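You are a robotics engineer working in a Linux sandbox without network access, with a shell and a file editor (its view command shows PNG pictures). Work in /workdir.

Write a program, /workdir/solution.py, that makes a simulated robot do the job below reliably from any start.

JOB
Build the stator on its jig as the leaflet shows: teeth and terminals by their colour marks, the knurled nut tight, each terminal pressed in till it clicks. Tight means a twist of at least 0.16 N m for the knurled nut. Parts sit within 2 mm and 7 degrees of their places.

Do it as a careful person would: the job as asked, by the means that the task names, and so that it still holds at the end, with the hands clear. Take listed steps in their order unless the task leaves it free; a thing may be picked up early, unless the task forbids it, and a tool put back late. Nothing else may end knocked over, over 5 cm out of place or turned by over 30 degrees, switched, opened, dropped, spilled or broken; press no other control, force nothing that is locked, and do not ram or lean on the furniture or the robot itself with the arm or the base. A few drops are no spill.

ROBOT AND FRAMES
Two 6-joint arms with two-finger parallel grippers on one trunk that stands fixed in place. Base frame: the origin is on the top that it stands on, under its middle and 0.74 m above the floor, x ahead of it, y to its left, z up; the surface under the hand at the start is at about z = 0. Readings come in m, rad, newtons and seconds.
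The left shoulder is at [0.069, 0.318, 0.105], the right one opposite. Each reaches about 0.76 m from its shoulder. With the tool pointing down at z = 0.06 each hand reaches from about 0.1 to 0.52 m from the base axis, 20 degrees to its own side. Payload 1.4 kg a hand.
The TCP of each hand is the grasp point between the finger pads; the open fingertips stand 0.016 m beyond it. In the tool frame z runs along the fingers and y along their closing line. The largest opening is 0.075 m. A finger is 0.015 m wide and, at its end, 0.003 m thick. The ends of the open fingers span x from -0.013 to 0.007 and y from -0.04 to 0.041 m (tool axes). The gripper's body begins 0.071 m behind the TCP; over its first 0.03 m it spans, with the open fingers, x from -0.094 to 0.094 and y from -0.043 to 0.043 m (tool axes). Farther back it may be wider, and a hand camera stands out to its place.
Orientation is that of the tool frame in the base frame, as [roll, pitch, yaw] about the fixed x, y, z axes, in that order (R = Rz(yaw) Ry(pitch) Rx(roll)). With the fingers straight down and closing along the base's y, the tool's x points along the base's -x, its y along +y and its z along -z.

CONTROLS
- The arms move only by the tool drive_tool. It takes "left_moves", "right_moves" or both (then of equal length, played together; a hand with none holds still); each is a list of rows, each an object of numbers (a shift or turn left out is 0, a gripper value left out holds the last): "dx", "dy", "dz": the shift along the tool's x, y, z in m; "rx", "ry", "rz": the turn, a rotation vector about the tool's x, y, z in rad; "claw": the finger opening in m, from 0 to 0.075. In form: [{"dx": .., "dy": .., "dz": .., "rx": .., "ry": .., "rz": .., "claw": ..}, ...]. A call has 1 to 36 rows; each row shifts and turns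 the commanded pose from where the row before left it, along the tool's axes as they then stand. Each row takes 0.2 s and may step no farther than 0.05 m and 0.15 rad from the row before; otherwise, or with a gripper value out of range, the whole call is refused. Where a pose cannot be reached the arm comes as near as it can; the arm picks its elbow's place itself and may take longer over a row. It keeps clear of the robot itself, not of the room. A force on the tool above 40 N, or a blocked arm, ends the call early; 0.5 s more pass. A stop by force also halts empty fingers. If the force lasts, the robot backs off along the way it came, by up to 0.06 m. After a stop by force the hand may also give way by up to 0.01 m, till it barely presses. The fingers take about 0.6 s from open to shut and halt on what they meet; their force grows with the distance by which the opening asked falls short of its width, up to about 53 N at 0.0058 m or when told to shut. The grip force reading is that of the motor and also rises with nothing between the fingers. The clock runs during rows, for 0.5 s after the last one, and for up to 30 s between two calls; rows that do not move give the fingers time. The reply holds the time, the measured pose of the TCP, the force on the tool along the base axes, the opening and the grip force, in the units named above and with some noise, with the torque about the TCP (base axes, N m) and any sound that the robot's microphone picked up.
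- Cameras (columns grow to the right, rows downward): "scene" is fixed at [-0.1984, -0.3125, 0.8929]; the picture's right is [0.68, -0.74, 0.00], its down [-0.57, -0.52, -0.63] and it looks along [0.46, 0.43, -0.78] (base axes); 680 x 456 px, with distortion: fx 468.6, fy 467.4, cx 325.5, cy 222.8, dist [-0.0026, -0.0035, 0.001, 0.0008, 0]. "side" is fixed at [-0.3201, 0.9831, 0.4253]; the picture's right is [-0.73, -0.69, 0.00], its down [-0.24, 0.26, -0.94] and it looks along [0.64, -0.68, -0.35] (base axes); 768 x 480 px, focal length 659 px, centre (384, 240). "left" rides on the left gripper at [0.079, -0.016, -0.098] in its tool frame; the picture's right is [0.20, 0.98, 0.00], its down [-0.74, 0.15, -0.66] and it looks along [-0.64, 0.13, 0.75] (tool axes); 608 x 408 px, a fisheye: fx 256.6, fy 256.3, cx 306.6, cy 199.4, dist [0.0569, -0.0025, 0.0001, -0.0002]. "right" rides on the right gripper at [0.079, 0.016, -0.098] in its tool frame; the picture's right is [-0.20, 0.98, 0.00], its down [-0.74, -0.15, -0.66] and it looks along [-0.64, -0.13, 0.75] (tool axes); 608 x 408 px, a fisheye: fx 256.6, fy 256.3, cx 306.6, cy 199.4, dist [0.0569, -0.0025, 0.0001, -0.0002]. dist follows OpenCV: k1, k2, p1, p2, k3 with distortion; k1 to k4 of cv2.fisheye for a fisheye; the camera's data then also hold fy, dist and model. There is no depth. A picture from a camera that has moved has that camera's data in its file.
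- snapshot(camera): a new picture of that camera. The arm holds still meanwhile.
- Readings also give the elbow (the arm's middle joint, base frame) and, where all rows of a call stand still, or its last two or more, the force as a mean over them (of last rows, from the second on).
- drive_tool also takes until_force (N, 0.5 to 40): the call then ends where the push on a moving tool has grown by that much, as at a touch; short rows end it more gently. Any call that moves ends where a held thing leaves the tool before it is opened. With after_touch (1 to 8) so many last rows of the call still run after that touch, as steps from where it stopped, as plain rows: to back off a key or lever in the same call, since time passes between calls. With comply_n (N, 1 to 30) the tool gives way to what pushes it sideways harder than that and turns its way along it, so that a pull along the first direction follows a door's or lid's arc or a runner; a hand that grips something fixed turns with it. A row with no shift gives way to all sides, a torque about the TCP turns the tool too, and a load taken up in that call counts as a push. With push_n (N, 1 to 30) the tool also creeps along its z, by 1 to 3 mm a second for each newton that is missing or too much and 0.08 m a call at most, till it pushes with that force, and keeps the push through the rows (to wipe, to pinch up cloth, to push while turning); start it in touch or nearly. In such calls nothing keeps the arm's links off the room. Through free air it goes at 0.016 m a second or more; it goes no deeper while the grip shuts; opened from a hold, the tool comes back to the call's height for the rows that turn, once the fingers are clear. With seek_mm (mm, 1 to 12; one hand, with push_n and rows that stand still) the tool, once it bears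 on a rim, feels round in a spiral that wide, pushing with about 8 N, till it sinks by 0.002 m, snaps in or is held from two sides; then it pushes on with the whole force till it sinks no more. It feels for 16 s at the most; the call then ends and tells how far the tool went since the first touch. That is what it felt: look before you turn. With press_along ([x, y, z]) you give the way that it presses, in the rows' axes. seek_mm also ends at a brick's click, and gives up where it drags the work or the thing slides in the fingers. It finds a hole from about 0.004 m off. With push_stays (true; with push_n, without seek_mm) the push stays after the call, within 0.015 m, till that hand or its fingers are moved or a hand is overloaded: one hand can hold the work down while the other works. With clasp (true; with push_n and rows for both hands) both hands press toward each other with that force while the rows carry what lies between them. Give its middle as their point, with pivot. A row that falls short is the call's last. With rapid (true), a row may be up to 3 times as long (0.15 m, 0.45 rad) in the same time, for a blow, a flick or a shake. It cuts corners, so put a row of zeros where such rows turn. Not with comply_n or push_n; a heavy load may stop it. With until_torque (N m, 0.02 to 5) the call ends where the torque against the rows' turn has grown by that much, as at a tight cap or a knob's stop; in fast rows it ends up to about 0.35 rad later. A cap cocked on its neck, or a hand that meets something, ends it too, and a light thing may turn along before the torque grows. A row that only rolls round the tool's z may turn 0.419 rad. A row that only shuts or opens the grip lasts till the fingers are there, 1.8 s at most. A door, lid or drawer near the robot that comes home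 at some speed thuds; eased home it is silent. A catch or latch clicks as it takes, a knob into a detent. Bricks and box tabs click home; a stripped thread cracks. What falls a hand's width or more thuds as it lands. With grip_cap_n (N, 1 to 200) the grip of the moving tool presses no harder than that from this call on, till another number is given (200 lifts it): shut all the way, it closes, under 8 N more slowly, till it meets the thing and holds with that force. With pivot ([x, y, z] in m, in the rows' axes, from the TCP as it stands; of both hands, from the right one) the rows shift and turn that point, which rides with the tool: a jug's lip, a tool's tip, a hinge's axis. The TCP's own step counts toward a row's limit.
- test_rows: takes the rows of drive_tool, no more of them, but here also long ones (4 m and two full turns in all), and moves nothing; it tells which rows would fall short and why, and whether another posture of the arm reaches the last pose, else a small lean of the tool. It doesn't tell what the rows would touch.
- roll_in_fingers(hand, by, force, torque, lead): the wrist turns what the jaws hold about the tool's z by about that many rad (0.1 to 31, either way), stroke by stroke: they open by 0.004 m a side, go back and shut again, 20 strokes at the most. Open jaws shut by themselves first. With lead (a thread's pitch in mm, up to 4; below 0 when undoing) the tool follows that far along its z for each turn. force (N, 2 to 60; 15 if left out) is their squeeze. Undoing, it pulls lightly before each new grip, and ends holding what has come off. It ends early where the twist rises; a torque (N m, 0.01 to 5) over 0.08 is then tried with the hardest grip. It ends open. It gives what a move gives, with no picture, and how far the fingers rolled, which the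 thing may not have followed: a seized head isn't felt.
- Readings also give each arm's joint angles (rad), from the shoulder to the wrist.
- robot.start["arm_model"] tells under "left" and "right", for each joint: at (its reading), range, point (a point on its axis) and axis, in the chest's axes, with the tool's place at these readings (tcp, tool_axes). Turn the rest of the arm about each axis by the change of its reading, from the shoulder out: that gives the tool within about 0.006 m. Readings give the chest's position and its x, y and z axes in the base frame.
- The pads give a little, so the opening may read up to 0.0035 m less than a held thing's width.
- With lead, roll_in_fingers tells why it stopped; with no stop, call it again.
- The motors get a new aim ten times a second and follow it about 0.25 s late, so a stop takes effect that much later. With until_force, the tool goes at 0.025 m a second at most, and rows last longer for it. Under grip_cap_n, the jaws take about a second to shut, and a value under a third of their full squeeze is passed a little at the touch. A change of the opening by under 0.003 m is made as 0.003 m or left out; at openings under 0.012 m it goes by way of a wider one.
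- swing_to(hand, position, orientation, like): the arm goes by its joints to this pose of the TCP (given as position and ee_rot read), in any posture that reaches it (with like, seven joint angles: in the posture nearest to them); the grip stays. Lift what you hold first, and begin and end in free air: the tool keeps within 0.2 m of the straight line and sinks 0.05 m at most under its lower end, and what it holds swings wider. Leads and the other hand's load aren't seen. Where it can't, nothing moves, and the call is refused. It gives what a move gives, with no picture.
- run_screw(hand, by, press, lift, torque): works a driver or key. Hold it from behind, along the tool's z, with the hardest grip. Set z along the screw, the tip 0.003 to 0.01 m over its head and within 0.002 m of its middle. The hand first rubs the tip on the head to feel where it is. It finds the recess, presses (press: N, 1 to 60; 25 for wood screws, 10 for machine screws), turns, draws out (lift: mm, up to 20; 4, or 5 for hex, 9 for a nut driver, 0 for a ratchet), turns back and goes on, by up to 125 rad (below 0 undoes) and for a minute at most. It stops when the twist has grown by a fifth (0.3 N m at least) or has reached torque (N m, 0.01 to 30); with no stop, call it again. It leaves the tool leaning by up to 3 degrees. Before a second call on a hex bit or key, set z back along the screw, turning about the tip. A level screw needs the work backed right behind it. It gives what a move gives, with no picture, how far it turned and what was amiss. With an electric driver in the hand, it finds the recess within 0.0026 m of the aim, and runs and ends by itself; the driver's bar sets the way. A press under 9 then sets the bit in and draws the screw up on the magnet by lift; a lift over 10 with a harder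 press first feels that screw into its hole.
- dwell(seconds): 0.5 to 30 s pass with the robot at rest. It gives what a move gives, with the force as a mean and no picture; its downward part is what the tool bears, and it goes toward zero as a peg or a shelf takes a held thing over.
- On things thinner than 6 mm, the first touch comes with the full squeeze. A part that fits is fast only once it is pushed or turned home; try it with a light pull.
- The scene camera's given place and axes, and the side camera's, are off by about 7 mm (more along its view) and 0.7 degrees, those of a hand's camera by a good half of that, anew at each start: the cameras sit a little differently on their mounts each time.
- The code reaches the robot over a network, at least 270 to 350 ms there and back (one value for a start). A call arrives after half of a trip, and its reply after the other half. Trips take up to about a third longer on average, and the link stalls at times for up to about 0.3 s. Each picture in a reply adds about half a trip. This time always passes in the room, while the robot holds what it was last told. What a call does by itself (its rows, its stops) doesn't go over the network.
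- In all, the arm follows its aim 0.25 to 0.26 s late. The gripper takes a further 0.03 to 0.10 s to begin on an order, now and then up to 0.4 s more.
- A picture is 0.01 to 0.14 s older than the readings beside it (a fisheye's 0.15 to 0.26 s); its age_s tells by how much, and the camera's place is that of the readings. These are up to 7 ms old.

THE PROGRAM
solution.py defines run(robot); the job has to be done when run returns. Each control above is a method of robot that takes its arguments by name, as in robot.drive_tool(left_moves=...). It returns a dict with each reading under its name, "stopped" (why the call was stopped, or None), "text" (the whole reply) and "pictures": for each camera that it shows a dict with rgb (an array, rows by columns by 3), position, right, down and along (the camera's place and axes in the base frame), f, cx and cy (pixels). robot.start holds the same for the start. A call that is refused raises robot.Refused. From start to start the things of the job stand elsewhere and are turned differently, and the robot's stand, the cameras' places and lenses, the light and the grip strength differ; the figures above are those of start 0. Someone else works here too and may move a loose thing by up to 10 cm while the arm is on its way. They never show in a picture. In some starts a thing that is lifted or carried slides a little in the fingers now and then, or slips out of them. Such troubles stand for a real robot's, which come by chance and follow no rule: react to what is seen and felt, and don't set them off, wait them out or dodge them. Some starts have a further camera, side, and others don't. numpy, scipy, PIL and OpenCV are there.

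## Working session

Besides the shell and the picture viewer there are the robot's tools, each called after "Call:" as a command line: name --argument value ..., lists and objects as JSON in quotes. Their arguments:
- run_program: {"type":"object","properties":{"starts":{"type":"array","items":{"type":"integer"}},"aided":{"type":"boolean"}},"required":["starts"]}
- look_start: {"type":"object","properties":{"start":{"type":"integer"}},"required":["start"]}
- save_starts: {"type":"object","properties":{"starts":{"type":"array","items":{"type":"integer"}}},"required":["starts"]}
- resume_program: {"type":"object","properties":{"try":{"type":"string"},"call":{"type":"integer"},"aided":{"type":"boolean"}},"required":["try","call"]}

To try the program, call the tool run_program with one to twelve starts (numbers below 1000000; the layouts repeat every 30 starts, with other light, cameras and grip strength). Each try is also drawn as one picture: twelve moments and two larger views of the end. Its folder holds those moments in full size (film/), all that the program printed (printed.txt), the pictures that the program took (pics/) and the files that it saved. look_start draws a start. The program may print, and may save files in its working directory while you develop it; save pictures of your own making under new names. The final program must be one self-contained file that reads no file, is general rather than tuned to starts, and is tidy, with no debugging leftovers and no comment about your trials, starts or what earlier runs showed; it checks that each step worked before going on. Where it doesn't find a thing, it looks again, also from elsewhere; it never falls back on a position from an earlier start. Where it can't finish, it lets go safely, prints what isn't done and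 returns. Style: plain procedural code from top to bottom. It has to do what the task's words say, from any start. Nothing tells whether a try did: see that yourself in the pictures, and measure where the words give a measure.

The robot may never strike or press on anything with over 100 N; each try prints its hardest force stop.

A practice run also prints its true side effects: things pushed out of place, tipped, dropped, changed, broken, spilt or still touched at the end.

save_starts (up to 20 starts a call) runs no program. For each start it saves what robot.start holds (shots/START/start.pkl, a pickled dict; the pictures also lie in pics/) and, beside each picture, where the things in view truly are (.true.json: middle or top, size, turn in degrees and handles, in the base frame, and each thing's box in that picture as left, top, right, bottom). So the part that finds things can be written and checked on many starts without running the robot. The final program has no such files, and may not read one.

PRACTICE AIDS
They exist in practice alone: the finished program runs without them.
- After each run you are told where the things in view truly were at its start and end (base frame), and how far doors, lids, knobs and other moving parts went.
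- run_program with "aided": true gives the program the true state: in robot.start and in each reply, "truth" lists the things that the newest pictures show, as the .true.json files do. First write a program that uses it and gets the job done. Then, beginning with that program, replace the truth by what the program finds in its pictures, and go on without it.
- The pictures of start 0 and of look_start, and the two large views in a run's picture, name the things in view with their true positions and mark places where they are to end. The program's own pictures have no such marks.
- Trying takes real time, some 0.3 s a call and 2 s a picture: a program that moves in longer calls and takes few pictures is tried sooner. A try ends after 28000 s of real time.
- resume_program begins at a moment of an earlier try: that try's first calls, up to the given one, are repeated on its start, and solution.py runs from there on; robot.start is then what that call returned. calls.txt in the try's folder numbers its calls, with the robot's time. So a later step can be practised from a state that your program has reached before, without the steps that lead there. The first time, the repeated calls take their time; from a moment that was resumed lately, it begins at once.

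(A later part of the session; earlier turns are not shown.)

```bash
cd /workdir && cat src/h_planning.py src/i_handling.py
```

```text
# ---------------------------------------------------------------- grips, and which hand takes a thing where

HOVER = 0.025
ELBOW_ROOM = 0.012    # how much wider than a thing the fingers open to take it
TOOTH_FACES = [(0, 0, 0.0127, 0.01, 0.0255), (np.pi, 0, 0.0087, 0.0195, 0.0255),    # turn, offset, top, depth and width of a hold on each side
               (np.pi / 2, 0.002, 0.0127, 0.017, 0.0214), (-np.pi / 2, 0.002, 0.0127, 0.017, 0.0214)]
PAD = np.array([(x, 0, 15.7 - up) for up in range(30) for x in np.arange(6.7, -4.2 - 0.92 * up, -0.9)]) * MM

# a small thing in a tight corner is taken askew, by up to 30 degrees, and turns flat to the pads as they shut
SKEWS = shift(z=0.011) @ twist(np.array([[0, 0, 0, angle * np.cos(a), 0, angle * np.sin(a)] for angle in np.radians([0, 10, 20, 30])
                                         for a in around(12 if angle else 1)]).T) @ shift(z=-0.011)


def pinch(places, degrees, depth, width, cost=0.0, best=15, final=True):
    """Grips that reach depth down from the top of each place and close along its y, tilted about that line."""
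    tilts = np.radians(degrees)
    turned = DOWN @ ry(-tilts)
    pads = apply(turned, PAD)
    lowest = pads[..., 2].min(1)
    aside = np.average(pads[..., 0], 1, pads[..., 2] < lowest[:, None] + depth)
    tools = compose(places, shift(-aside, 0, -depth - lowest) @ turned)
    costs = np.resize(cost + 0.4 * (tilts - np.radians(best)) ** 2, len(tools))
    return [dict(tool=tool, width=width, cost=c, final=final) for tool, c in zip(tools, costs)]


def list_grips(kind):
    """The ways to hold a kind of thing; only the final ones will do to build it in."""
    tilts, both, crosswise = np.arange(-20, 55, 10), rz(around(2)), rz(around(2) + np.pi / 2)
    if kind == 'tooth':
        head = shift(z=0.0605)
        grips = (pinch(head @ crosswise, np.arange(-5, 40, 10), 0.0095, 0.0129)
                 + pinch(head @ crosswise, [-50, -40, -30, -20, 45, 55, 65], 0.0095, 0.0129, final=False)
                 + pinch(head @ both, np.arange(-55, 70, 10), 0.009, 0.0143, 0.1, final=False))
        for up, x, top, depth, width in TOOTH_FACES:
            face = shift(x) @ rz(up) @ ry(np.pi / 2) @ shift(z=top)
            grips += pinch(shift(z=0.036) @ face @ both, np.arange(-50, 55, 10), depth, width, 0.15, final=False)
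            grips += pinch(shift(z=0.03025) @ face @ crosswise, [-20, 0, 20, 40], 0.018, 0.0605, 0.6, final=False)
        return grips
    if kind == 'terminal':
        belly = shift(-0.006, 0, 0.0205) @ ry(-np.pi / 2)
        return (pinch(belly @ rz(np.pi), [44, 47, 50], 0.0105, 0.0117, best=50) + pinch(belly @ both, np.arange(-35, 50, 10), 0.0105, 0.0117, final=False)
                + pinch(shift(z=-0.0032) @ belly @ crosswise, np.arange(-35, 50, 10), 0.0105, 0.0346, 0.6, final=False))
    if kind == 'sleeve':
        return (pinch(compose(both @ shift(0.074, 0, 0.03), both), tilts, 0.02, 0.014)
                + pinch(compose(rz(around(12)) @ shift(0, 0.0558, 0.03), both), tilts, 0.02, 0.0063, 0.1, final=False))
    top, depth, width = dict(mandrel=(0.0645, 0.011, 0.0228), board=(0.0153, 0.0105, 0.0362), nut=(0.0204, 0.013, 0.0292))[kind]
    boss = shift(z=top) @ rz(around(24 if kind == 'board' else 12))
    return pinch(boss, [0] if kind == 'nut' else tilts, depth, width, best=0 if kind == 'nut' else 15) + pinch(boss, tilts + 5, depth, width, final=False)


def usable_grips(thing):
    """The grips at which the hand touches the thing with its pads alone, as arrays."""
    model = thing['model']
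    if 'grips' not in model:
        grips = [g for g in list_grips(thing['kind']) for balls in [np.r_[hand_balls(g['width'] + 3 * MM), hand_balls(g['width'] + ELBOW_ROOM + 3 * MM)]]
                 if gap_to([dict(model=model, pose=inv(g['tool']))], balls[None, :, :3], balls[:, 3])[0] > 0]
        model['grips'] = {key: np.array([g[key] for g in grips]) for key in grips[0]}
    return model['grips']


def ease(q):
    """How far a posture is from the joints' limits, from the stretched arm and from one so folded that the hand meets it."""
    folded = q[..., 2] + 0.51 * q[..., 3] + 0.25 * np.exp(-q[..., 5] ** 2)
    return np.minimum(slack(q), np.nan_to_num(np.minimum(q[..., 2] - 0.42, 3.22 - folded), nan=-1.0))


def free_spots(thing, count=45):
    """Poses, spread over the table, in which a thing could be set down for a while."""
    cells = grid(np.arange(0.13, 0.47, 0.015), JIG['pose'][1, 3] + np.arange(-0.5, 0.5, 0.015), [0.005])
    cells = cells[np.min([norm(cells - base['pose'][:3, 3], axis=1) for base in robot_fixtures()], axis=0) > 0.19]
    radius = norm(thing['model']['hull'][:, :2], axis=1).max() + (0.04 if thing['kind'] == 'tooth' else 0.015)
    room = gap_to(surroundings(thing), cells[:, None], enough=radius + 0.02) - radius
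    fair = room > min(0, np.sort(room)[-3 * count])
    cells, room = cells[fair], room[fair]
    chosen = [room.argmax()]
    while len(chosen) < min(count, len(cells)):
        chosen.append((norm(cells[:, None] - cells[chosen], axis=2).min(1) + room).argmax())
    rests = [FALLEN_TERMINAL if thing['kind'] == 'terminal' else np.eye(4)]
    if thing['kind'] == 'tooth' and not is_upright(thing['pose']):
        rests.append(max((lying(*side) for side in TOOTH_SIDES), key=lambda rest: rest[2, :3] @ thing['pose'][2, :3]))
    return compose(shift(*cells[chosen, :2].T), compose(rz(around(12)), np.array(rests)))


def reach_costs(hand, tools):
    """The cost of reaching tool poses (places x steps on the way there x grips), and the postures."""
    q = joints_for(hand, tools)
    room, distance = ease(q).min(1), norm(tools[:, -1, :, :2, 3] - foot(hand)[:2, 3], axis=-1)
    return np.where(room > 0.03, 0.4 * np.clip(1 - room / 0.2, 0, 1) ** 2 + 0.5 * np.abs(distance - 0.27), np.inf), q


def crowding(hand, q, openings, bodies, least=1.5 * MM):
    """The cost of coming near to the bodies with the hand in these postures (steps x grips x joints)."""
    gaps = np.zeros(len(openings))
    for opening in set(openings):
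        these = openings == opening
        gaps[these] = clearance(hand, q[:, these].reshape(-1, 6), opening, bodies, floor=-0.006).reshape(len(q), -1).min(0)
    return np.where(gaps > least, 0.6 * np.clip(1 - (gaps - least) / 0.008, 0, 1) ** 2, np.inf)


def movable(things):
    return [t for t in things if t.get('kind') not in (None, *FLAT) and not t['fitted']]


def ways_to_take(thing):
    """The poses that a thing may be thought to have, each with a skew of the hand, the room between its fingers and a cost."""
    if thing['kind'] == 'terminal' and is_upright(thing['pose']):
        return [dict(thing=thing, pose=pose, skew=SKEWS[0], room=ELBOW_ROOM, cost=0.0) for pose in thing['pose'] @ rz(around(24))]
    return [dict(thing=thing, pose=thing['pose'], skew=skew, room=room + 0.012 * angle, cost=cost + 0.8 * (angle > 0.01) + 14 * angle ** 2)
            for skew, angle in zip(SKEWS, norm(untwist(SKEWS)[:, 3:], axis=1)) for room, cost in ((ELBOW_ROOM, 0.0), (0.0055, 1.0))]


def cheapest_chain(costs, ends, starts):
    """Carries (hand, from, to, grip) from one of the first places to an end, and their cost; costs are by hand, place and grip."""
    to_go = np.where(ends, 0.0, np.inf)
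    for _ in range(4):
        onward = (costs + to_go[:, None])[:, starts:]
        total = 1 + costs + onward.min(1, keepdims=True)
        to_go = np.where(ends, 0.0, total.min((0, 2)))
    node, steps = to_go[:starts].argmin(), []
    while np.isfinite(to_go[node]) and not ends[node] and len(steps) < 5:
        h, g = np.unravel_index(total[:, node].argmin(), total[:, node].shape)
        steps.append((h, node, starts + onward[h, :, g].argmin(), g))
        node = steps[-1][2]
    return steps, to_go[:starts].min()


def first_carry(things, stops, goals, lead_in, building):
    """The first carry on the cheapest way to bring one of these like things to one of the goals, by way of the stops if need be.
    For building, the way may be blocked by loose things, which the carry then names."""
    grips, hover, starts = usable_grips(things[0]), shift(z=np.array([HOVER, HOVER / 2, 0])), [way for t in things for way in ways_to_take(t)]
    ways = np.r_[hover @ np.r_[[start['pose'] for start in starts], stops][:, None], [[goal @ lead_in, hover[0] @ goal, goal] for goal in goals]]
    skews, rooms = np.tile(np.eye(4), (len(ways), 1, 1)), np.full(len(ways), ELBOW_ROOM)
    skews[:len(starts)], rooms[:len(starts)] = [start['skew'] for start in starts], [start['room'] for start in starts]
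    askew, ends = skews[:, 1, 1] < 0.999, np.arange(len(ways)) >= len(ways) - len(goals)
    openings = grips['width'] + np.where(ends & building, 0, rooms)[:, None]
    costs, postures = map(np.array, zip(*[reach_costs(hand, ways[:, :, None] @ grips['tool'] @ skews[:, None, None]) for hand in SIDE]))
    costs += grips['cost'] / 2
    costs[:, askew[:, None] & grips['final'] | (ends & building)[:, None] & ~grips['final'] | (openings > 0.075)] = np.inf
    for node, start in enumerate(starts):
        costs[:, node] += start['cost']
        for h, g in start['thing']['shunned']:
            costs[h, node] += 1.2 * np.exp(-(norm(grips['tool'] - grips['tool'][g], axis=(1, 2)) / 0.35) ** 2)
    checked = set()
    while (chain := cheapest_chain(costs, ends, len(starts)))[0]:
        (h, first, second, g), thing = chain[0][0], starts[chain[0][0][1]]['thing']
        others, fresh = surroundings(thing), {(h, node) for h, a, b, _ in chain[0] for node in (a, b)} - checked
        if not fresh:
            hand = list(SIDE)[h]
            gaps = [clearance(hand, postures[h, first, :, g], openings[first, g], [t], floor=-1.0).min() for t in movable(others)]
            return dict(starts[first], hand=hand, grip=(h, g), tool=grips['tool'][g], width=grips['width'][g], opening=openings[first, g],
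                        target=ways[second, -1], final=ends[second] and building, cost=chain[1],
                        blocker=movable(others)[np.argmin(gaps)] if min(gaps, default=1) <= 1.5 * MM else None)
        for h, node in fresh:
            usable = np.isfinite(costs[h, node])
            hand_at = list(SIDE)[h], postures[h, node][:, usable], openings[node, usable]
            cost = crowding(*hand_at, others + [thing] * int(askew[node]), -0.5 * MM if ends[node] and building else 1.5 * MM)
            if node < len(starts) and building:
                fixed = [t for t in others if not movable([t])] + [thing] * int(askew[node])
                cost = np.minimum(cost, crowding(*hand_at, fixed) + 2.2)
            costs[h, node, usable] += cost
        checked |= fresh
    return None


def plan(things, goals, lead_in):
    """The next carry for one of these like things: to a goal, to a free spot for a new grip, or of a thing that is in the way."""
    step = first_carry(things, np.zeros((0, 4, 4)), goals, lead_in, True)
    if step is None or step['cost'] > 3.0:
        step = first_carry(things, free_spots(min(things, key=lambda t: middle(t)[2])), goals, lead_in, True)
    if step and step['blocker']:
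        spots = free_spots(step['blocker'])
        spots = spots[norm(spots[:, :3, 3] - middle(step['thing']), axis=1) > 0.13]
        return first_carry([step['blocker']], spots[:0], spots, shift(z=HOVER), False)
    return step
# ---------------------------------------------------------------- taking and putting down

def lose(thing):
    thing.update(pose=None, near=middle(thing), sure=False, fitted=False)


def search(robot, views=()):
    """Look again for the things whose places aren't known: first from nearby, then all over the table."""
    lost = [t for t in THINGS if t['pose'] is None]
    spots = [t['near'] for t in lost if t['near'] is not None]
    centre, views = (spots[0] if spots else JIG['pose'][:3, 3]), list(views)
    stations = [(hand, posture(hand, heading + np.random.uniform(-0.15, 0.15), *place)) for hand in SIDE for heading, *place in SWEEP]
    stations.sort(key=lambda s: norm(apply(forward(*s) @ mount(s[0]), np.array([0, 0, 0.25])) - centre))
    CRUISE['height'] = OVER_ALL
    for group, patch in ((stations[:4], (centre[:2], (0.17, 0.17))), (stations[4:], (JIG['pose'][:2, 3], TABLE))):
        for hand, goal in sorted(group, key=lambda s: (s[0], s[1][0])):
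            park(robot, other_hand(hand))
            travel(robot, hand, goal, 0.075)
            views.append(look(robot, hand))
        find_things(views, *patch)
        dbg('search', [(t['name'], t['pose'] is not None and middle(t).round(3), round(t['merit'], 2)) for t in lost])
        if all(t['pose'] is not None for t in lost if t['near'] is not None) and spots:
            break
    for thing in lost:
        if thing['pose'] is not None and thing['near'] is not None and norm(middle(thing) - thing['near']) > 0.02:
            thing['shunned'] = []
        thing['near'] = None
    CRUISE['height'] = OVER_TEETH


def inspect(robot, hand, thing, unsure=0.005, earlier=()):
    """Look at a resting thing from close by and bring its pose up to date. Gives the picture."""
    before = thing['pose']  # dev
    view = look(robot, hand)
    support, share = settle(thing, [*earlier, view], unsure, True)
    dbg('inspect', thing['name'], support, share, mm(inv(before) @ thing['pose']), truth_near(thing))
    if support < 0.2 or share < 0.5:
        lose(thing)
        raise Mishap(f"the {thing['name']} isn't where it was seen")
    return view


def viewpoint(thing, hands, earlier=()):
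    """A hand and its posture for seeing a long thing side-on, and otherwise than the earlier pictures do; None if there is none."""
    place, options = middle(thing), []
    tools = shift(*place) @ compose(compose(rz(around(12)), ry(np.radians(np.arange(-70, 35, 14)))), DOWN @ shift(z=np.array([-0.045, -0.075])))
    for hand in hands:
        q, sight = joints_for(hand, tools), unit((tools @ mount(hand))[:, :3, 3] - place)
        costs = np.abs(sight @ thing['pose'][:3, 2]) + 8 * norm(tools[:, :3, 3] - place, axis=1) + 2 * norm(place - foot(hand)[:3, 3])
        costs += 0.1 * norm(q - ARM[hand]['aim'], axis=1) + 0.15 * np.random.random(len(q))
        costs -= 30 * gap_to(surroundings(thing), place + sight[:, None] * np.linspace(0.03, 0.11, 9)[:, None], enough=0.015)
        for view in earlier:
            costs += 1.5 * np.exp(-(norm(sight - unit(view['camera'][:3, 3] - place), axis=1) / 0.6) ** 2)
        q, costs = q[ease(q) > 0.1], costs[ease(q) > 0.1]
        if len(q):
            clear = clearance(hand, q, 0.045, surroundings()) > 0.012
            options += zip(costs[clear], [hand] * len(q), q[clear].tolist())
    return min(options)[1:] if options else None


def study(robot, thing):
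    """Make sure from two sides how a long thing lies."""
    hands, views = tuple(SIDE), []
    while len(views) < 2 and (found := viewpoint(thing, hands, views)):
        hand, goal = found
        park(robot, other_hand(hand))
        travel(robot, hand, np.array(goal), 0.045)
        hands, views = [hand], views + [inspect(robot, hand, thing, earlier=views)]
    thing['sure'] = len(views) == 2


def built_in(*without):
    return [(t['model'], t['pose']) for t in THINGS if t['fitted'] and not any(t is other for other in without)]


def regard_load(hand, view, unsure=1.0):
    """Measure how the thing lies in the fingers: near where it was, or farther off if it has slid. False if it doesn't look as it should.
    A terminal shows end-on, where its edges may mislead; only its colour tells that it has slid."""
    arm = ARM[hand]
    model, pose, end_on = arm['holds']['model'], view['tool'] @ arm['grip'], arm['holds']['kind'] == 'terminal'
    spread, pads = np.array([0.0015, 0.0006, 0.0015, 0.012, 0.05, 0.015]), view['tool'] @ shift(z=0.011)
    poses, supports = zip(*[fit(model, pose, [view], spread * size, pads, built_in())
                            for size in (unsure * np.array([1, 1, 1, 1, 0.2 if end_on else 1, 1]), 3.0)])
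    shares = agreement(model, np.array(poses), [view])[0]
    best = np.argmax((shares + [0.08, 0]) if end_on else (supports + 0.4 * shares + [0.05, 0]))
    dbg('load', best, np.round(supports, 2), shares.round(2), mm(inv(pose) @ poses[best]))
    arm['grip'] = inv(view['tool']) @ poses[best]
    return supports[best] > 0.15


def held(hand):
    return here(hand) @ ARM[hand]['grip']


def carry(robot, hand, *poses, **options):
    """Move the held thing through these poses."""
    return glide(robot, hand, *[pose @ inv(ARM[hand]['grip']) for pose in poses], **options)


def rise(robot, hand):
    glide(robot, hand, shift(z=HOVER) @ here(hand), speed=0.06)


def touch_down(robot, hand, pose):
    """Lower the tool through a pose till it meets something, by 9 mm too deep at most."""
    home_in(robot, hand, shift(z=0.009) @ pose, 1.5 * MM, 2)
    for depth in (0.0, 0.003, 0.006, 0.009):
        glide(robot, hand, shift(z=-depth) @ pose, speed=0.025, touching=True)
        dbg('down', depth, (here(hand) - pose)[:3, 3].round(4), ARM[hand]['reply'][hand + '_ft_force'])
        if (here(hand) - pose)[2, 3] + depth > 2.5 * MM:
            break


def confirm(robot, hand, thing, unsure, within):
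    """Look whether a thing lies as it was thought to."""
    before = thing['pose']
    inspect(robot, hand, thing, unsure)
    moves = apply(thing['pose'], thing['model']['hull']) - apply(before, thing['model']['hull'])
    if norm(moves, axis=1).max() > 0.012 or norm(moves.mean(0)) > within:
        thing['sure'] = False
        raise Mishap(f"the {thing['name']} lies otherwise than it seemed")


def pick(robot, step):
    """Take a thing as planned and lift it. The grip is shunned till it has worked."""
    hand, thing, arm = step['hand'], step['thing'], ARM[step['hand']]
    tool, askew = step['tool'] @ step['skew'], not np.allclose(step['skew'], np.eye(4))
    thing.update(pose=step['pose'], shunned=thing['shunned'] + [step['grip']])
    go_to(robot, hand, shift(z=HOVER) @ thing['pose'] @ tool, step['opening'])
    confirm(robot, hand, thing, 0.005, 0.012)
    grasp = thing['pose'] @ tool
    home_in(robot, hand, shift(z=0.6 * HOVER) @ grasp, 2 * MM)
    if apply(grasp, hand_balls(step['opening'])[:, :3])[:, 2].min() < apply(thing['pose'], thing['model']['hull'])[:, 2].min() + 0.004:
        touch_down(robot, hand, grasp)
        glide(robot, hand, shift(z=0.0 if askew else 0.5 * MM) @ here(hand), speed=0.03, touching=True)
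    else:
        home_in(robot, hand, grasp, 1.0 * MM)
    confirm(robot, hand, thing, 0.002, 0.005)
    off = untwist(inv(here(hand)) @ thing['pose'] @ tool)
    dbg('grip off', mm(twist(off)))
    set_opening(robot, hand, 0.0)
    dbg('shut', arm['width'], step['width'], arm['reply'][hand + '_grip_force'])
    if abs(arm['width'] + 1 * MM - step['width']) > 3.5 * MM:
        set_opening(robot, hand, step['opening'])
        thing['sure'] = False
        raise Mishap(f"the fingers missed the {thing['name']}")
    arm.update(holds=thing, grip=twist(off * [1, 0, 1, 0, 1, 0]) @ inv(step['tool']))
    glide(robot, hand, shift(z=HOVER) @ grasp, speed=0.06)
    regard_load(hand, look(robot, hand), 2.0 if askew else 1.0)
    thing['shunned'] = []


def let_go(robot, hand, lift=0.0):
    """Take the load off the arm and open the fingers, at first so little that they steady the thing; then rise from it."""
    arm, pose = ARM[hand], held(hand)
    glide(robot, hand, shift(z=lift) @ here(hand), speed=0.03, touching=True)
    arm['holds']['pose'], arm['holds'] = pose, None
    for opening in arm['width'] + np.array([0.0045, 0.01]):
        set_opening(robot, hand, opening)
    rise(robot, hand)


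def put_down(robot, hand, target):
    """Lower the held thing till the table bears it, and let go. A standing tooth tips over easily, but least from a lean toward its back."""
    arm, thing = ARM[hand], ARM[hand]['holds']
    standing = thing['kind'] == 'tooth' and is_upright(target)
    go_to(robot, hand, shift(z=HOVER) @ target @ inv(arm['grip']))
    regard_load(hand, look(robot, hand))
    touch_down(robot, hand, target @ ry(0.04 * standing) @ inv(arm['grip']))
    let_go(robot, hand, 0.8 * MM * standing)
    thing['pose'] = shift(*(thing['pose'] - target)[:3, 3]) @ target
    inspect(robot, hand, thing)


def set_aside(robot, hand):
    """Put the held thing down on the handiest free spot, else back where it was taken."""
    arm, thing = ARM[hand], ARM[hand]['holds']
    spots = free_spots(thing)
    costs, postures = reach_costs(hand, (shift(z=np.array([HOVER, 0])) @ spots[:, None] @ inv(arm['grip']))[:, :, None])
    usable = np.isfinite(costs[:, 0])
    spots, costs, postures = spots[usable], costs[usable, 0], postures[usable, :, 0].swapaxes(0, 1)
    costs += crowding(hand, postures, np.full(len(spots), arm['width'] + ELBOW_ROOM), surroundings())
    costs += norm(spots[:, :3, 3] - [0.3, 0.2 * SIDE[hand], 0], axis=1)
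    put_down(robot, hand, spots[costs.argmin()] if np.isfinite(costs).any() else thing['pose'])
```

```bash
cd /workdir && cat src/j_building.py src/k_nut.py
```

```text
# ---------------------------------------------------------------- building in

BOARD_PLACE = shift(z=0.0767)
NUT_SEAT = shift(z=0.0153)    # on the board
PITCH, THREAD = 1.25 * MM, 7.5 * MM
BESIDE_SOCKET = shift(-0.03, 0, 0.02)


def in_hand(hand, view):
    return [(ARM[hand]['holds']['model'], view['tool'] @ ARM[hand]['grip'])] if ARM[hand]['holds'] else []


def locate(hand, view, goal):
    """A goal as this picture shows it, going by the jig's marks."""
    seen, support = fit(MARK_SPOTS, JIG['pose'], [view], [0.002, 0.002, 0.002, 0.006, 0.006, 0.008], goal, built_in() + in_hand(hand, view))
    dbg('locate', support, mm(inv(goal) @ seen @ inv(JIG['pose']) @ goal))
    return seen @ inv(JIG['pose']) @ goal if support > 0.15 else goal


def work_in(robot, hand, goal, rim, lean, aside):
    """Bring the held thing down to its goal: leaning, so that one edge dips in first, then sideways, and then upright.
    rim: the height at which it meets its counterpart. aside: where it begins. Gives how high it stays above the goal."""
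    def height():
        return (inv(goal) @ held(hand))[2, 3]

    grip, lean = ARM[hand]['grip'], twist([0, 0, 0, -lean[1], lean[0], 0])
    home_in(robot, hand, goal @ shift(*aside, rim + 0.005) @ lean @ inv(grip), speed=0.03, point=grip[:3, 3])
    for along in (0.0, 0.004, 0.008):
        carry(robot, hand, goal @ shift(*aside - along * unit(aside), rim - 0.0035) @ lean, speed=0.015, touching=True)
        dbg('   rim', mm(inv(goal @ shift(z=rim)) @ held(hand)), ARM[hand]['reply'][hand + '_ft_force'])
        if height() < rim - 0.0018:
            break
    else:
        return rim
    for z in np.linspace(rim, -0.0035, 2 + int(rim / 0.012))[1:]:
        carry(robot, hand, goal @ shift(z=z), speed=0.02, touching=True)
        dbg('   at', round(z * 1e3, 1), mm(inv(goal) @ held(hand)), ARM[hand]['reply'][hand + '_ft_force'])
        if height() > max(z + 0.006, 0.003):
            break
    return height()


def fit_tooth(robot, hand, goal):
    beside = [(inv(goal) @ pose)[1, 3] for _, pose in built_in() if norm(pose[:3, 3] - goal[:3, 3]) < 0.025]
    for attempt in range(6):
        view = look(robot, hand)
        if not regard_load(hand, view, 0.5) and not attempt:
            return False
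        seen = locate(hand, view, goal)
        if not attempt:
            carry(robot, hand, seen @ shift(0.02, 0, 0.015), seen @ shift(0.004, 0, 0.015), speed=0.04)
        toward = np.array([1.0, (-1 if sum(beside) > 0.01 else 1) * (-1) ** (attempt // 2) * (0.5 if len(beside) > 1 else 0.85)])
        if work_in(robot, hand, seen, 0.0086, 0.06 * toward, -toward * MM) < 2 * MM:
            return True
        carry(robot, hand, shift(z=0.005) @ held(hand), seen @ shift(0.002, 0, 0.015), speed=0.03)
    return False


def fit_round(robot, hand, goal, rim, lean, aside, find=locate, seated=0.0035):
    """Slide a round part into or over its counterpart; aside is below 0 for one that goes inside."""
    for attempt in range(6):
        view = look(robot, hand)
        regard_load(hand, view)
        seen = find(hand, view, goal)
        if not attempt:
            home_in(robot, hand, seen @ shift(z=rim + 0.018) @ inv(ARM[hand]['grip']), 2 * MM, point=ARM[hand]['grip'][:3, 3])
            view = look(robot, hand)
            regard_load(hand, view)
            seen = find(hand, view, goal)
        toward = (rz(attempt * 2.4) @ inv(goal) @ foot(hand))[:2, 3]
        if work_in(robot, hand, seen, rim, -lean * unit(toward), -aside * unit(toward)) < seated:
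            return True
        carry(robot, hand, shift(z=0.005) @ held(hand), seen @ shift(z=rim + 0.008), speed=0.03)
    return False


def part_named(name):
    return next(t for t in THINGS if t['name'] == name)


def fit_sleeve(robot, hand, goal):
    return fit_round(robot, hand, goal, 0.0396, 0.025, 1 * MM)


def fit_mandrel(robot, hand, goal):
    return fit_round(robot, hand, goal, 0.0396, 0.035, -1 * MM)


def fit_board(robot, hand, goal):
    return fit_round(robot, hand, goal, 0.013, 0.04, 0.5 * MM)


def regard_board(hand, view, unsure_height=0.0003):
    """Measure the board against the jig's marks. Gives its place and its pose as this picture shows them."""
    board, home = part_named('board'), JIG['pose'] @ BOARD_PLACE
    place = locate(hand, view, home)
    turned = place @ inv(home) @ board['pose'] @ rz(around(72))
    guess = turned[(agreement(board['model'], turned, [view])[0] + 0.03 * np.eye(72)[0]).argmax()]
    others = [(model, place @ inv(home) @ pose) for model, pose in built_in(board)] + in_hand(hand, view)
    seen, support = fit(board['model'], guess, [view], [0.0015, 0.0015, unsure_height, 0.001, 0.001, 0.04], guess, others)
    dbg('board', support, mm(inv(place) @ seen), truths())
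    if support < 0.15:
        return place, place @ inv(home) @ board['pose']
    moved = home @ twist(untwist(inv(place) @ seen) * [1, 1, 0, 0, 0, 1]) @ inv(board['pose'])
    for thing in THINGS:
        if thing['fitted'] and thing['kind'] in ('board', 'nut', 'terminal'):
            thing['pose'] = moved @ thing['pose']
    return place, seen


def locate_on_board(hand, view, goal):
    """A goal on the stud or in a socket, as this picture shows the board."""
    board = regard_board(hand, view, 0.002)[1]
    return shift(*(board @ spot_on_board(ARM[hand]['holds']) - goal)[:3, 3]) @ goal


def spot_on_board(thing):
    return NUT_SEAT @ shift(z=THREAD) if thing['kind'] == 'nut' else SOCKETS[thing['colour']] @ shift(z=0.0035)


def fit_nut(robot, hand, goal):
    return fit_round(robot, hand, goal, 0.0065, 0.04, 0.5 * MM, locate_on_board)


def press_home(robot, hand, seat):
    """Lower the held terminal till it meets something, and press it till it clicks. False if it doesn't."""
    def height():
        return (inv(seat) @ held(hand))[2, 3]

    grip = ARM[hand]['grip']
    home_in(robot, hand, seat @ shift(z=0.017) @ inv(grip), speed=0.03, point=grip[:3, 3])
    SOUNDS.clear()
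    for z in np.arange(0.011, -0.012, -0.003):
        carry(robot, hand, seat @ shift(z=z), speed=0.02, touching=True)
        dbg('   at', z, mm(inv(seat) @ held(hand)), ARM[hand]['reply'][hand + '_ft_force'], SOUNDS[-1])
        if height() > z + 0.006:
            break
    for push in (5, 10, 15, 20, 25):
        if not any('snap' in sound for sound in SOUNDS):
            carry(robot, hand, seat @ shift(z=height() - 2 * MM), speed=0.02, touching=True, push=push)
            dbg('   press', push, mm(inv(seat) @ held(hand)), ARM[hand]['reply'][hand + '_ft_force'], SOUNDS[-1])
    carry(robot, hand, seat @ shift(z=height()), speed=0.02, touching=True)
    return any('snap' in sound for sound in SOUNDS)


def fit_terminal(robot, hand, goal):
    """The held terminal is looked at beside its socket, which has the same colour."""
    for aside in np.array([[0, 0], [1, 0], [-1, 0], [0, 0.8], [0, -0.8]]) * 1.8 * MM:
        view = look(robot, hand)
        regard_load(hand, view, 0.0)
        seen = locate_on_board(hand, view, goal)
        carry(robot, hand, seen @ BESIDE_SOCKET, seen @ shift(z=0.02), speed=0.04)
        seen = locate_on_board(hand, look(robot, hand), goal) @ shift(*aside)
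        dbg('over socket', truths((ARM[hand]['holds']['name'], 'board')))
        if press_home(robot, hand, seen):
            return True
        carry(robot, hand, seen @ shift(z=0.02), seen @ BESIDE_SOCKET, speed=0.03)
    return False


def looks_seated(hand, view, thing):
    """Whether a picture shows a built-in part in its place, or shows too little of that place to tell."""
    if thing['kind'] in ('board', 'nut', 'terminal'):
        seen = regard_board(hand, view)[1] @ inv(part_named('board')['pose']) @ thing['pose']
    else:
        seen = locate(hand, view, thing['pose'])
    others = [(model, seen @ inv(thing['pose']) @ pose) for model, pose in built_in(thing)]
    pose, support = fit(thing['model'], seen, [view], [0.001, 0.001, 0.002, 0.02, 0.02, 0.02], seen, others)
    (share,), (shown,) = agreement(thing['model'], pose[None], [view])
    off = untwist(inv(seen) @ pose)
    dbg('SITS', thing['name'], support, share, shown, mm(inv(seen) @ pose), truth_near(thing))
    return shown < 60 or (support > 0.15 and share > 0.25 and norm(off[:3]) < 0.0045 and norm(off[3:5]) < 0.08)


def sits_well(robot, hand, thing):
    """Look whether a part that has just been let go stands in its place; in doubt, again from higher up."""
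    if looks_seated(hand, look(robot, hand), thing):
        return True
    rise(robot, hand)
    return looks_seated(hand, look(robot, hand), thing)




# ---------------------------------------------------------------- tightening the nut

STROKE = 1.7    # how far the hand turns to either side
NUT_OPENING = 0.04
NUT_HOLD = pinch(shift(z=0.0204)[None], [8], 0.0105, 0.0292)[0]['tool']


def round_nut(hand, seat, angle):
    """The tool's pose at the nut, turned clockwise by this angle from its middle position."""
    return shift(*seat[:3, 3]) @ rz(np.arctan2(*(inv(foot(hand)) @ seat)[[1, 0], 3]) - angle) @ NUT_HOLD


def board_error():
    """How far the board lies from its place, and how far it is turned."""
    off = untwist(inv(JIG['pose'] @ BOARD_PLACE) @ part_named('board')['pose'])
    return norm(off[:2]), off[5]


def swivel(robot, hand, angle, **options):
    """Turn the hand about the nut to this angle."""
    arm = ARM[hand]
    angles = np.linspace(arm['swivel'], angle, 2 + int(abs(angle - arm['swivel']) / 0.12))[1:]
    arm['swivel'] = angle
    return drive(robot, hand, joints_for(hand, round_nut(hand, arm['seat'], angles)), **options)


def hover_over_nut(robot, hand, angle):
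    """Bring the open hand over the nut and measure the board."""
    go_to(robot, hand, shift(z=HOVER) @ round_nut(hand, part_named('board')['pose'] @ NUT_SEAT, angle), NUT_OPENING)
    ARM[hand].update(seat=regard_board(hand, look(robot, hand), 0.001)[1] @ NUT_SEAT, swivel=angle)


def grip_nut(robot, hand, angle):
    """Take the nut with the hand at this angle. Gives how high it stands over its seat."""
    arm, nut = ARM[hand], part_named('nut')
    if angle == arm['swivel']:
        glide(robot, hand, round_nut(hand, arm['seat'], angle), speed=0.04)
    else:
        swivel(robot, hand, angle)
    view = look(robot, hand)
    seat = regard_board(hand, view)[1] @ NUT_SEAT
    over = inv(part_named('board')['pose'] @ NUT_SEAT) @ nut['pose']
    seen, support = fit(nut['model'], seat @ shift(z=over[2, 3]), [view], [0.0005, 0.0005, 0.002, 0, 0, 0])
    dbg('nut', support, mm(inv(seat) @ seen))
    if support < 0.15 and nut['turned'] < 2 * np.pi:
        lose(nut)
        raise Mishap('the nut is not on its stud')
    height = (inv(seat) @ seen)[2, 3]
    nut['pose'], arm['seat'] = part_named('board')['pose'] @ NUT_SEAT @ shift(z=height), seen @ shift(z=-height)
    home_in(robot, hand, round_nut(hand, arm['seat'], angle), 1.2 * MM)
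    set_opening(robot, hand, 0.0)
    arm.update(holds=nut, grip=inv(here(hand)) @ arm['seat'] @ shift(z=height))
    return height


def release_nut(robot, hand):
    drive(robot, hand, ARM[hand]['aim'][None], touching=True)
    drive(robot, hand, ARM[hand]['joints'][None], touching=True)
    ARM[hand]['holds'] = None
    set_opening(robot, hand, NUT_OPENING)


def turned_since(angle):
    """How far the board has gone clockwise since it had this turn."""
    return np.angle(np.exp(1j * (angle - board_error()[1])))


def run_down(robot, hand):
    """Screw the nut down to just short of its seat, and take it anew. A push keeps the loose mandrel from turning along."""
    nut, before = part_named('nut'), board_error()[1]
    for _ in range(24):
        height = grip_nut(robot, hand, -STROKE)
        to_go = max(THREAD / PITCH * 2 * np.pi - 0.4 - nut['turned'], (height - 1.5 * MM) / PITCH * 2 * np.pi)
        if to_go < 0.01 or (turned_since(before) > 0.15 and height < 1.5 * MM):
            return
        before, stroke = board_error()[1], min(to_go, 2 * STROKE)
        swivel(robot, hand, stroke - STROKE, touching=True, push=15.0)
        nut['turned'] += stroke
        release_nut(robot, hand)
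    raise Mishap("the nut doesn't run down")


def draw_up(robot, hand):
    """Turn the gripped nut on under a firm push, till the mandrel's friction on the jig has given way and the board has followed
    for a good while. That takes 0.0085 N m for each newton that the mandrel bears. False if the stroke ends first."""
    arm, before = ARM[hand], board_error()[1]
    for angle in np.linspace(-STROKE, STROKE, 4)[1:]:
        reply = swivel(robot, hand, angle, touching=True, push=31.0)
        regard_board(hand, look(robot, hand))
        dbg('   draw', angle, reply[hand + '_ft_force'], reply[hand + '_moment'][2], mm(inv(round_nut(hand, arm['seat'], angle)) @ here(hand)))
        tight = 0.8 < turned_since(before) % (2 * np.pi) < 4.0 and reply[hand + '_ft_force'][2] > 18
        if tight:
            break
    slid = min(0.0, (here(hand) - round_nut(hand, arm['seat'], angle))[2, 3] + 0.005)    # the pads slide down the nut under the push
    arm['seat'] = shift(z=slid) @ arm['seat']
    arm['aim'] = joints_for(hand, round_nut(hand, arm['seat'], angle))
    return tight


def board_is_true(within):
    """Whether no socket of the board is farther than this from its place."""
    aside, turned = board_error()
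    return aside + 0.035 * abs(turned) < within


def true_board(robot, hand):
    """With the tight nut in the fingers, turn and shift the board to its place, easing the mandrel's weight off the jig. Then let go."""
    arm = ARM[hand]
    drive(robot, hand, arm['aim'][None], touching=True)
    swivel(robot, hand, np.clip(arm['swivel'] + board_error()[1], -STROKE, STROKE), touching=True)
    for _ in range(6):
        place, seen = regard_board(hand, look(robot, hand))
        if board_is_true(0.7 * MM) or abs(board_error()[1]) > 0.15:
            break
        off = untwist(inv(seen) @ place) * [1, 1, 0, 0, 0, 1]
        glide(robot, hand, seen @ twist(off) @ inv(seen) @ tool_pose(hand, arm['aim']), speed=0.02, touching=True, push=-2.0)
    release_nut(robot, hand)
    rise(robot, hand)


def nut_hand():
    return 'left' if JIG['pose'][1, 3] > 0 else 'right'


def tighten_nut(robot):
    hand, nut = nut_hand(), part_named('nut')
    hover_over_nut(robot, hand, -STROKE)
    run_down(robot, hand)
    checkpoint('run down')
    nut['tight'] = draw_up(robot, hand)
    if not nut['tight']:
        raise Mishap('the nut is not tight yet')
    true_board(robot, hand)
    checkpoint('tight')


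def align_board(robot, within):
    """Look at the board from over the nut, the fingers between the terminals, and set it true by the nut till it is."""
    hand = nut_hand()
    for attempt in range(5):
        if attempt:
            grip_nut(robot, hand, ARM[hand]['swivel'])
            true_board(robot, hand)
        angles = np.linspace(-1.0, 1.0, 21) - board_error()[1] / 2
        postures = joints_for(hand, round_nut(hand, part_named('board')['pose'] @ NUT_SEAT, angles))
        terminals = [t for t in THINGS if t['fitted'] and t['kind'] == 'terminal']
        gaps = clearance(hand, postures, NUT_OPENING, terminals).clip(max=0.004) - 0.001 * np.abs(angles - angles[10])
        hover_over_nut(robot, hand, angles[np.nanargmax(gaps)])
        dbg('ALIGN', board_error(), np.nanmax(gaps))
        if board_is_true(within + 0.15 * MM * attempt):
            return True
    return False
```

```bash
cd /workdir && cat src/l_job.py dev/spy.py dev/main.py dev/edit.py
```

```text
# ---------------------------------------------------------------- the job

TROUBLES = (Mishap, ValueError, IndexError)
ORDER = ('red tooth', 'yellow tooth', 'blue tooth', 'sleeve', 'mandrel', 'board', 'nut', 'blue terminal', 'yellow terminal', 'red terminal')


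def loose(name):
    return [t for t in THINGS if t['name'] == name and not t['fitted']]


def goals_for(thing):
    """The poses in which a thing may end, the way from them to where building in begins, and the step that does it."""
    jig, board, kind = JIG['pose'], part_named('board')['pose'], thing['kind']
    if kind == 'tooth':
        pockets = jig @ rz(POCKET_ANGLES[MARK_COLOURS == thing['colour']]) @ shift(0.039, 0, 0.0154)
        return [goal for goal in pockets if all(norm(pose - goal) > 0.01 for _, pose in built_in())], shift(0.025, 0, 0.025), fit_tooth
    if kind == 'sleeve':
        return jig @ rz(np.pi / 2 + around(2)) @ shift(z=0.024), shift(z=0.064), fit_sleeve
    if kind == 'mandrel':
        return jig @ rz(around(12)) @ shift(z=0.024), shift(z=0.064), fit_mandrel
    if kind == 'board':
        return [jig @ BOARD_PLACE], shift(z=0.042), fit_board
    if kind == 'nut':
        return board @ spot_on_board(thing) @ rz(around(12)), shift(z=0.025), fit_nut
    return board @ spot_on_board(thing) @ rz(around(24)), BESIDE_SOCKET, fit_terminal


def next_step(robot, name):
    """Find out what is needed about the loose things of this name, and plan the next carry."""
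    if any(t['pose'] is None and t['near'] is not None for t in THINGS) or all(t['pose'] is None for t in loose(name)):
        search(robot)
    things = [t for t in loose(name) if t['pose'] is not None]
    if not things:
        raise Mishap(f'no {name} is to be seen')
    if not any(is_upright(t['pose']) for t in things):
        for thing in things:
            if not thing['sure']:
                study(robot, thing)
    step = plan(things, *goals_for(things[0])[:2])
    if step is None:
        dbg('NO PLAN', name, [middle(t).round(3) for t in things])
        for thing in things:
            lose(thing)
        raise Mishap(f'there is no way to take a {name}')
    return step


def bring(robot, name):
    """Build in one thing of this name; or carry it to where it can be taken better, or another out of its way."""
    step = next_step(robot, name)
    hand, thing, goal = step['hand'], step['thing'], step['target']
    dbg('PLAN', hand, thing['name'], middle(thing).round(3), 'up' if is_upright(thing['pose']) else 'lying', int(step['grip'][1]), round(step['cost'], 1), mm(step['skew']) if step['skew'][1, 1] < 0.999 else '', 'FINAL' if step['final'] else goal[:3, 3].round(3))
    pick(robot, step)
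    if not step['final']:
        put_down(robot, hand, goal)
        return
    _, lead_in, build_in = goals_for(thing)
    go_to(robot, hand, goal @ lead_in @ inv(ARM[hand]['grip']))
    if not build_in(robot, hand, goal):
        raise Mishap(f"the {name} doesn't go in")
    let_go(robot, hand)
    if thing['kind'] in ('nut', 'terminal'):
        goal = part_named('board')['pose'] @ spot_on_board(thing)
    thing.update(pose=goal, fitted=True, turned=0.0)
    if not sits_well(robot, hand, thing):
        lose(thing)
        raise Mishap(f"the {name} doesn't sit in its place")
    checkpoint('fitted ' + name)


def free_hands(robot):
    """After a mishap: lift the hands, and set down what they hold."""
    for hand, arm in ARM.items():
        if arm['holds'] and arm['holds']['fitted']:
            release_nut(robot, hand)
        if here(hand)[2, 3] < OVER_ALL:
            rise(robot, hand)
        if arm['holds']:
            set_aside(robot, hand)


def not_done():
    """The steps that are still open, in their order."""
    nut = part_named('nut')
    steps = [name for name in ORDER for _ in loose(name)]
    if not (nut['fitted'] and nut['tight']):
        steps.insert(sum(name in ORDER[:7] for name in steps), 'tightening')
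    return steps + ['setting the board true'] * (not part_named('board')['trued'])


def build(robot):
    """Work through the leaflet's steps, planning anew after each mishap."""
    upset, setbacks = False, 0
    while (steps := not_done()) and setbacks < 14:
        try:
            if upset:
                free_hands(robot)
            if steps[0] in ORDER:
                bring(robot, steps[0])
            elif steps[0] == 'tightening':
                tighten_nut(robot)
                align_board(robot, 1.5 * MM)
            else:
                part_named('board')['trued'] = align_board(robot, 1.0 * MM)
            upset = False
        except TROUBLES as trouble:
            print(trouble)
            dbg('MISHAP', trouble if isinstance(trouble, Mishap) else __import__('traceback').format_exc())
            upset = True
        setbacks = 0 if len(not_done()) < len(steps) else setbacks + 1


def stand_back(robot):
    """Leave nothing in the hands, and take them clear of the work; one camera keeps the stator in sight."""
    for _ in range(2):
        try:
            free_hands(robot)
            break
        except TROUBLES as trouble:
            print(trouble)
    for hand, arm in ARM.items():
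        if arm['holds']:
            let_go(robot, hand)
        park(robot, hand)
    hand, top = nut_hand(), JIG['pose'] @ shift(z=0.1)
    q = posture(hand, *grid(np.arange(-1.2, 1.21, 0.1), [0.16, 0.2, 0.24], [0.19, 0.22], [0.0, 0.15, 0.3]).T)
    q = q[ease(q) > 0.05]
    to_camera = inv(tool_pose(hand, q) @ mount(hand)) @ top
    fair = sample(open_pixels(hand, 0.075), project(apply(to_camera, MARKS * [0.7, 0.7, 0]))).min(1) > 0.99
    fair &= norm(tool_pose(hand, q)[:, :3, 3] - top[:3, 3], axis=1) > 0.17
    if fair.any():
        travel(robot, hand, q[fair][norm(to_camera[fair, :3, 3], axis=1).argmin()], 0.075)


def run(robot):
    if not survey(robot):
        print('The jig is not to be seen; nothing has been built.')
        return
    build(robot)
    stand_back(robot)
    print(f"Not done: {', '.join(not_done())}." if not_done() else 'The stator is built.')
import pickle, time, os, json
np.set_printoptions(precision=4, suppress=True, linewidth=200)
_LOG=open('debug.txt','w',buffering=1)
def dbg(*a):
    print(f'[{SPY.n}]',*[round(float(x),3) if isinstance(x,(float,np.floating)) else x for x in a],file=_LOG)
def mm(T):
    v=untwist(T); return f"({' '.join(f'{x*1e3:.1f}' for x in v[:3])} | {' '.join(f'{x:.1f}' for x in np.degrees(v[3:]))})"
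class Spy:
    def __init__(s,robot):
        global SPY; SPY=s
        s.r=robot; s.start=robot.start; s.Refused=robot.Refused; s.n=0; s.log=[]; s.servo=[]; s.last=robot.start; s.loud=False; s.truth=None
    def __getattr__(s,name):
        def call(**k):
            r=getattr(s.r,name)(**k); s.n+=1
            if name=='snapshot':
                h=k['camera']; s.log.append(dict(h=h,pic=r['pictures'][h],truth=r.get('truth'),r=s.last,name='',n=s.n,state=state())); s.truth=r.get('truth')
            else:
                if 't' in r: s.last=r
                extra={a:b for a,b in r.items() if not a.startswith(('left_','right_','chest')) and 'joints allow' not in a and a not in ('t','text','pictures','truth','stops so far') and b is not None}
                if extra or s.loud:
                    h=k.get('hand') or ('left' if 'left_moves' in k else 'right')
                    dbg('  call',name,h,{a:b for a,b in k.items() if 'moves' not in a},'t',r.get('t'),'F',r.get(h+'_ft_force'),'w',r.get(h+'_grip_width'),extra)
            return r
        return call
def state():
    return dict(n=SPY.n,t=SPY.last.get('t'),ERROR={h:e.copy() for h,e in ERROR.items()},WHITE=dict(WHITE),LENS=dict(LENS),jig=JIG['pose'],
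        things=[{k:v for k,v in t.items() if k!='model'} for t in THINGS],leaflet=LEAFLET['pose'],
        arm={h:dict(a,reply=None,holds=None if a['holds'] is None else [t is a['holds'] for t in THINGS].index(True)) for h,a in ARM.items()})
def restore(S):
    ERROR.update(S['ERROR']); WHITE.update(S['WHITE']); LENS.update(S['LENS']); JIG['pose']=S['jig']; LEAFLET['pose']=S['leaflet']
    if not THINGS: list_things()
    for t,u in zip(THINGS,S['things']): t.update(u)
    FIXTURES[:]=robot_fixtures()+[JIG,LEAFLET]; CRUISE['height']=OVER_TEETH
    for h,a in S['arm'].items(): ARM[h].update(a,holds=None if a['holds'] is None else THINGS[a['holds']])
def checkpoint(name):
    pickle.dump(state(),open(f'ck_{SPY.n}.pkl','wb')); dbg('== checkpoint',name,'t',SPY.last.get('t'))
def resumed():
    """state of the run that is being resumed, if any: the checkpoint whose arm postures match"""
    import glob
    if SPY.start.get('t',9)<1: return False
    r=SPY.r.dwell(seconds=0.5); best=(9,None,None)
    for f in sorted(glob.glob('/workdir/runs/*/ck_*.pkl')):
        S=pickle.load(open(f,'rb'))
        d=sum(np.abs(read_joints(r,h)-S['arm'][h]['joints']).sum() for h in SIDE)+0.01*abs(S.get('t',r['t']-5)-r['t'])
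        if d<best[0]: best=(d,f,S)
    S=best[2]; restore(S); SPY.n=S['n']+1; SPY.last=r; dbg('resumed',best[:2])
    for h in SIDE:
        ARM[h].setdefault('sent',ARM[h]['aim']); ARM[h].setdefault('adrift',False); note(r,h)
    return True
def save_log(): pickle.dump(SPY.log,open('log.pkl','wb')); pickle.dump(SPY.servo,open('servo.pkl','wb'))
def truths(names=('nut','board','mandrel')):
    T=SPY.truth or []
    T=T['things'] if isinstance(T,dict) else T
    return ' '.join(f"{t['name'].split()[-1 if 'terminal' not in t['name'] else 0]}{t['centre']}{t['yaw']:.0f}/{t['tilt']}" for t in T if any(n in t['name'] for n in names))
def truth_near(thing):
    T=SPY.truth or []
    T=T['things'] if isinstance(T,dict) else T
    T=[t for t in T if all(w in t['name'] for w in thing['name'].split())]
    if not T or thing['pose'] is None: return ''
    t=min(T,key=lambda t:norm(np.array(t['centre'])-middle(thing)))
    return f"T{t['centre']}{t['yaw']:.0f}/{t['tilt']}".replace(' ','')
def run(robot):
    robot=Spy(robot)
    try:
        if not resumed():
            survey(robot); checkpoint('survey')
            dbg('missing',[t['name'] for t in THINGS if t['pose'] is None])
        build(robot)
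        stand_back(robot)
        print('not done',not_done())
    except Exception:
        import traceback; dbg(traceback.format_exc())
    finally:
        dbg('END t',SPY.last.get('t')); save_log()
def sub(f,a,b,c=1):
    f=f if '/' in f else __import__('glob').glob('/workdir/src/'+f+'_*.py')[0]
    s=open(f).read(); assert a in s,(f,a); open(f,'w').write(s.replace(a,b,c))
def between(f,a,b,new):
    f=f if '/' in f else __import__('glob').glob('/workdir/src/'+f+'_*.py')[0]
    s=open(f).read(); i=s.index(a); j=s.index(b,i) if b else len(s); open(f,'w').write(s[:i]+new+s[j:])
```

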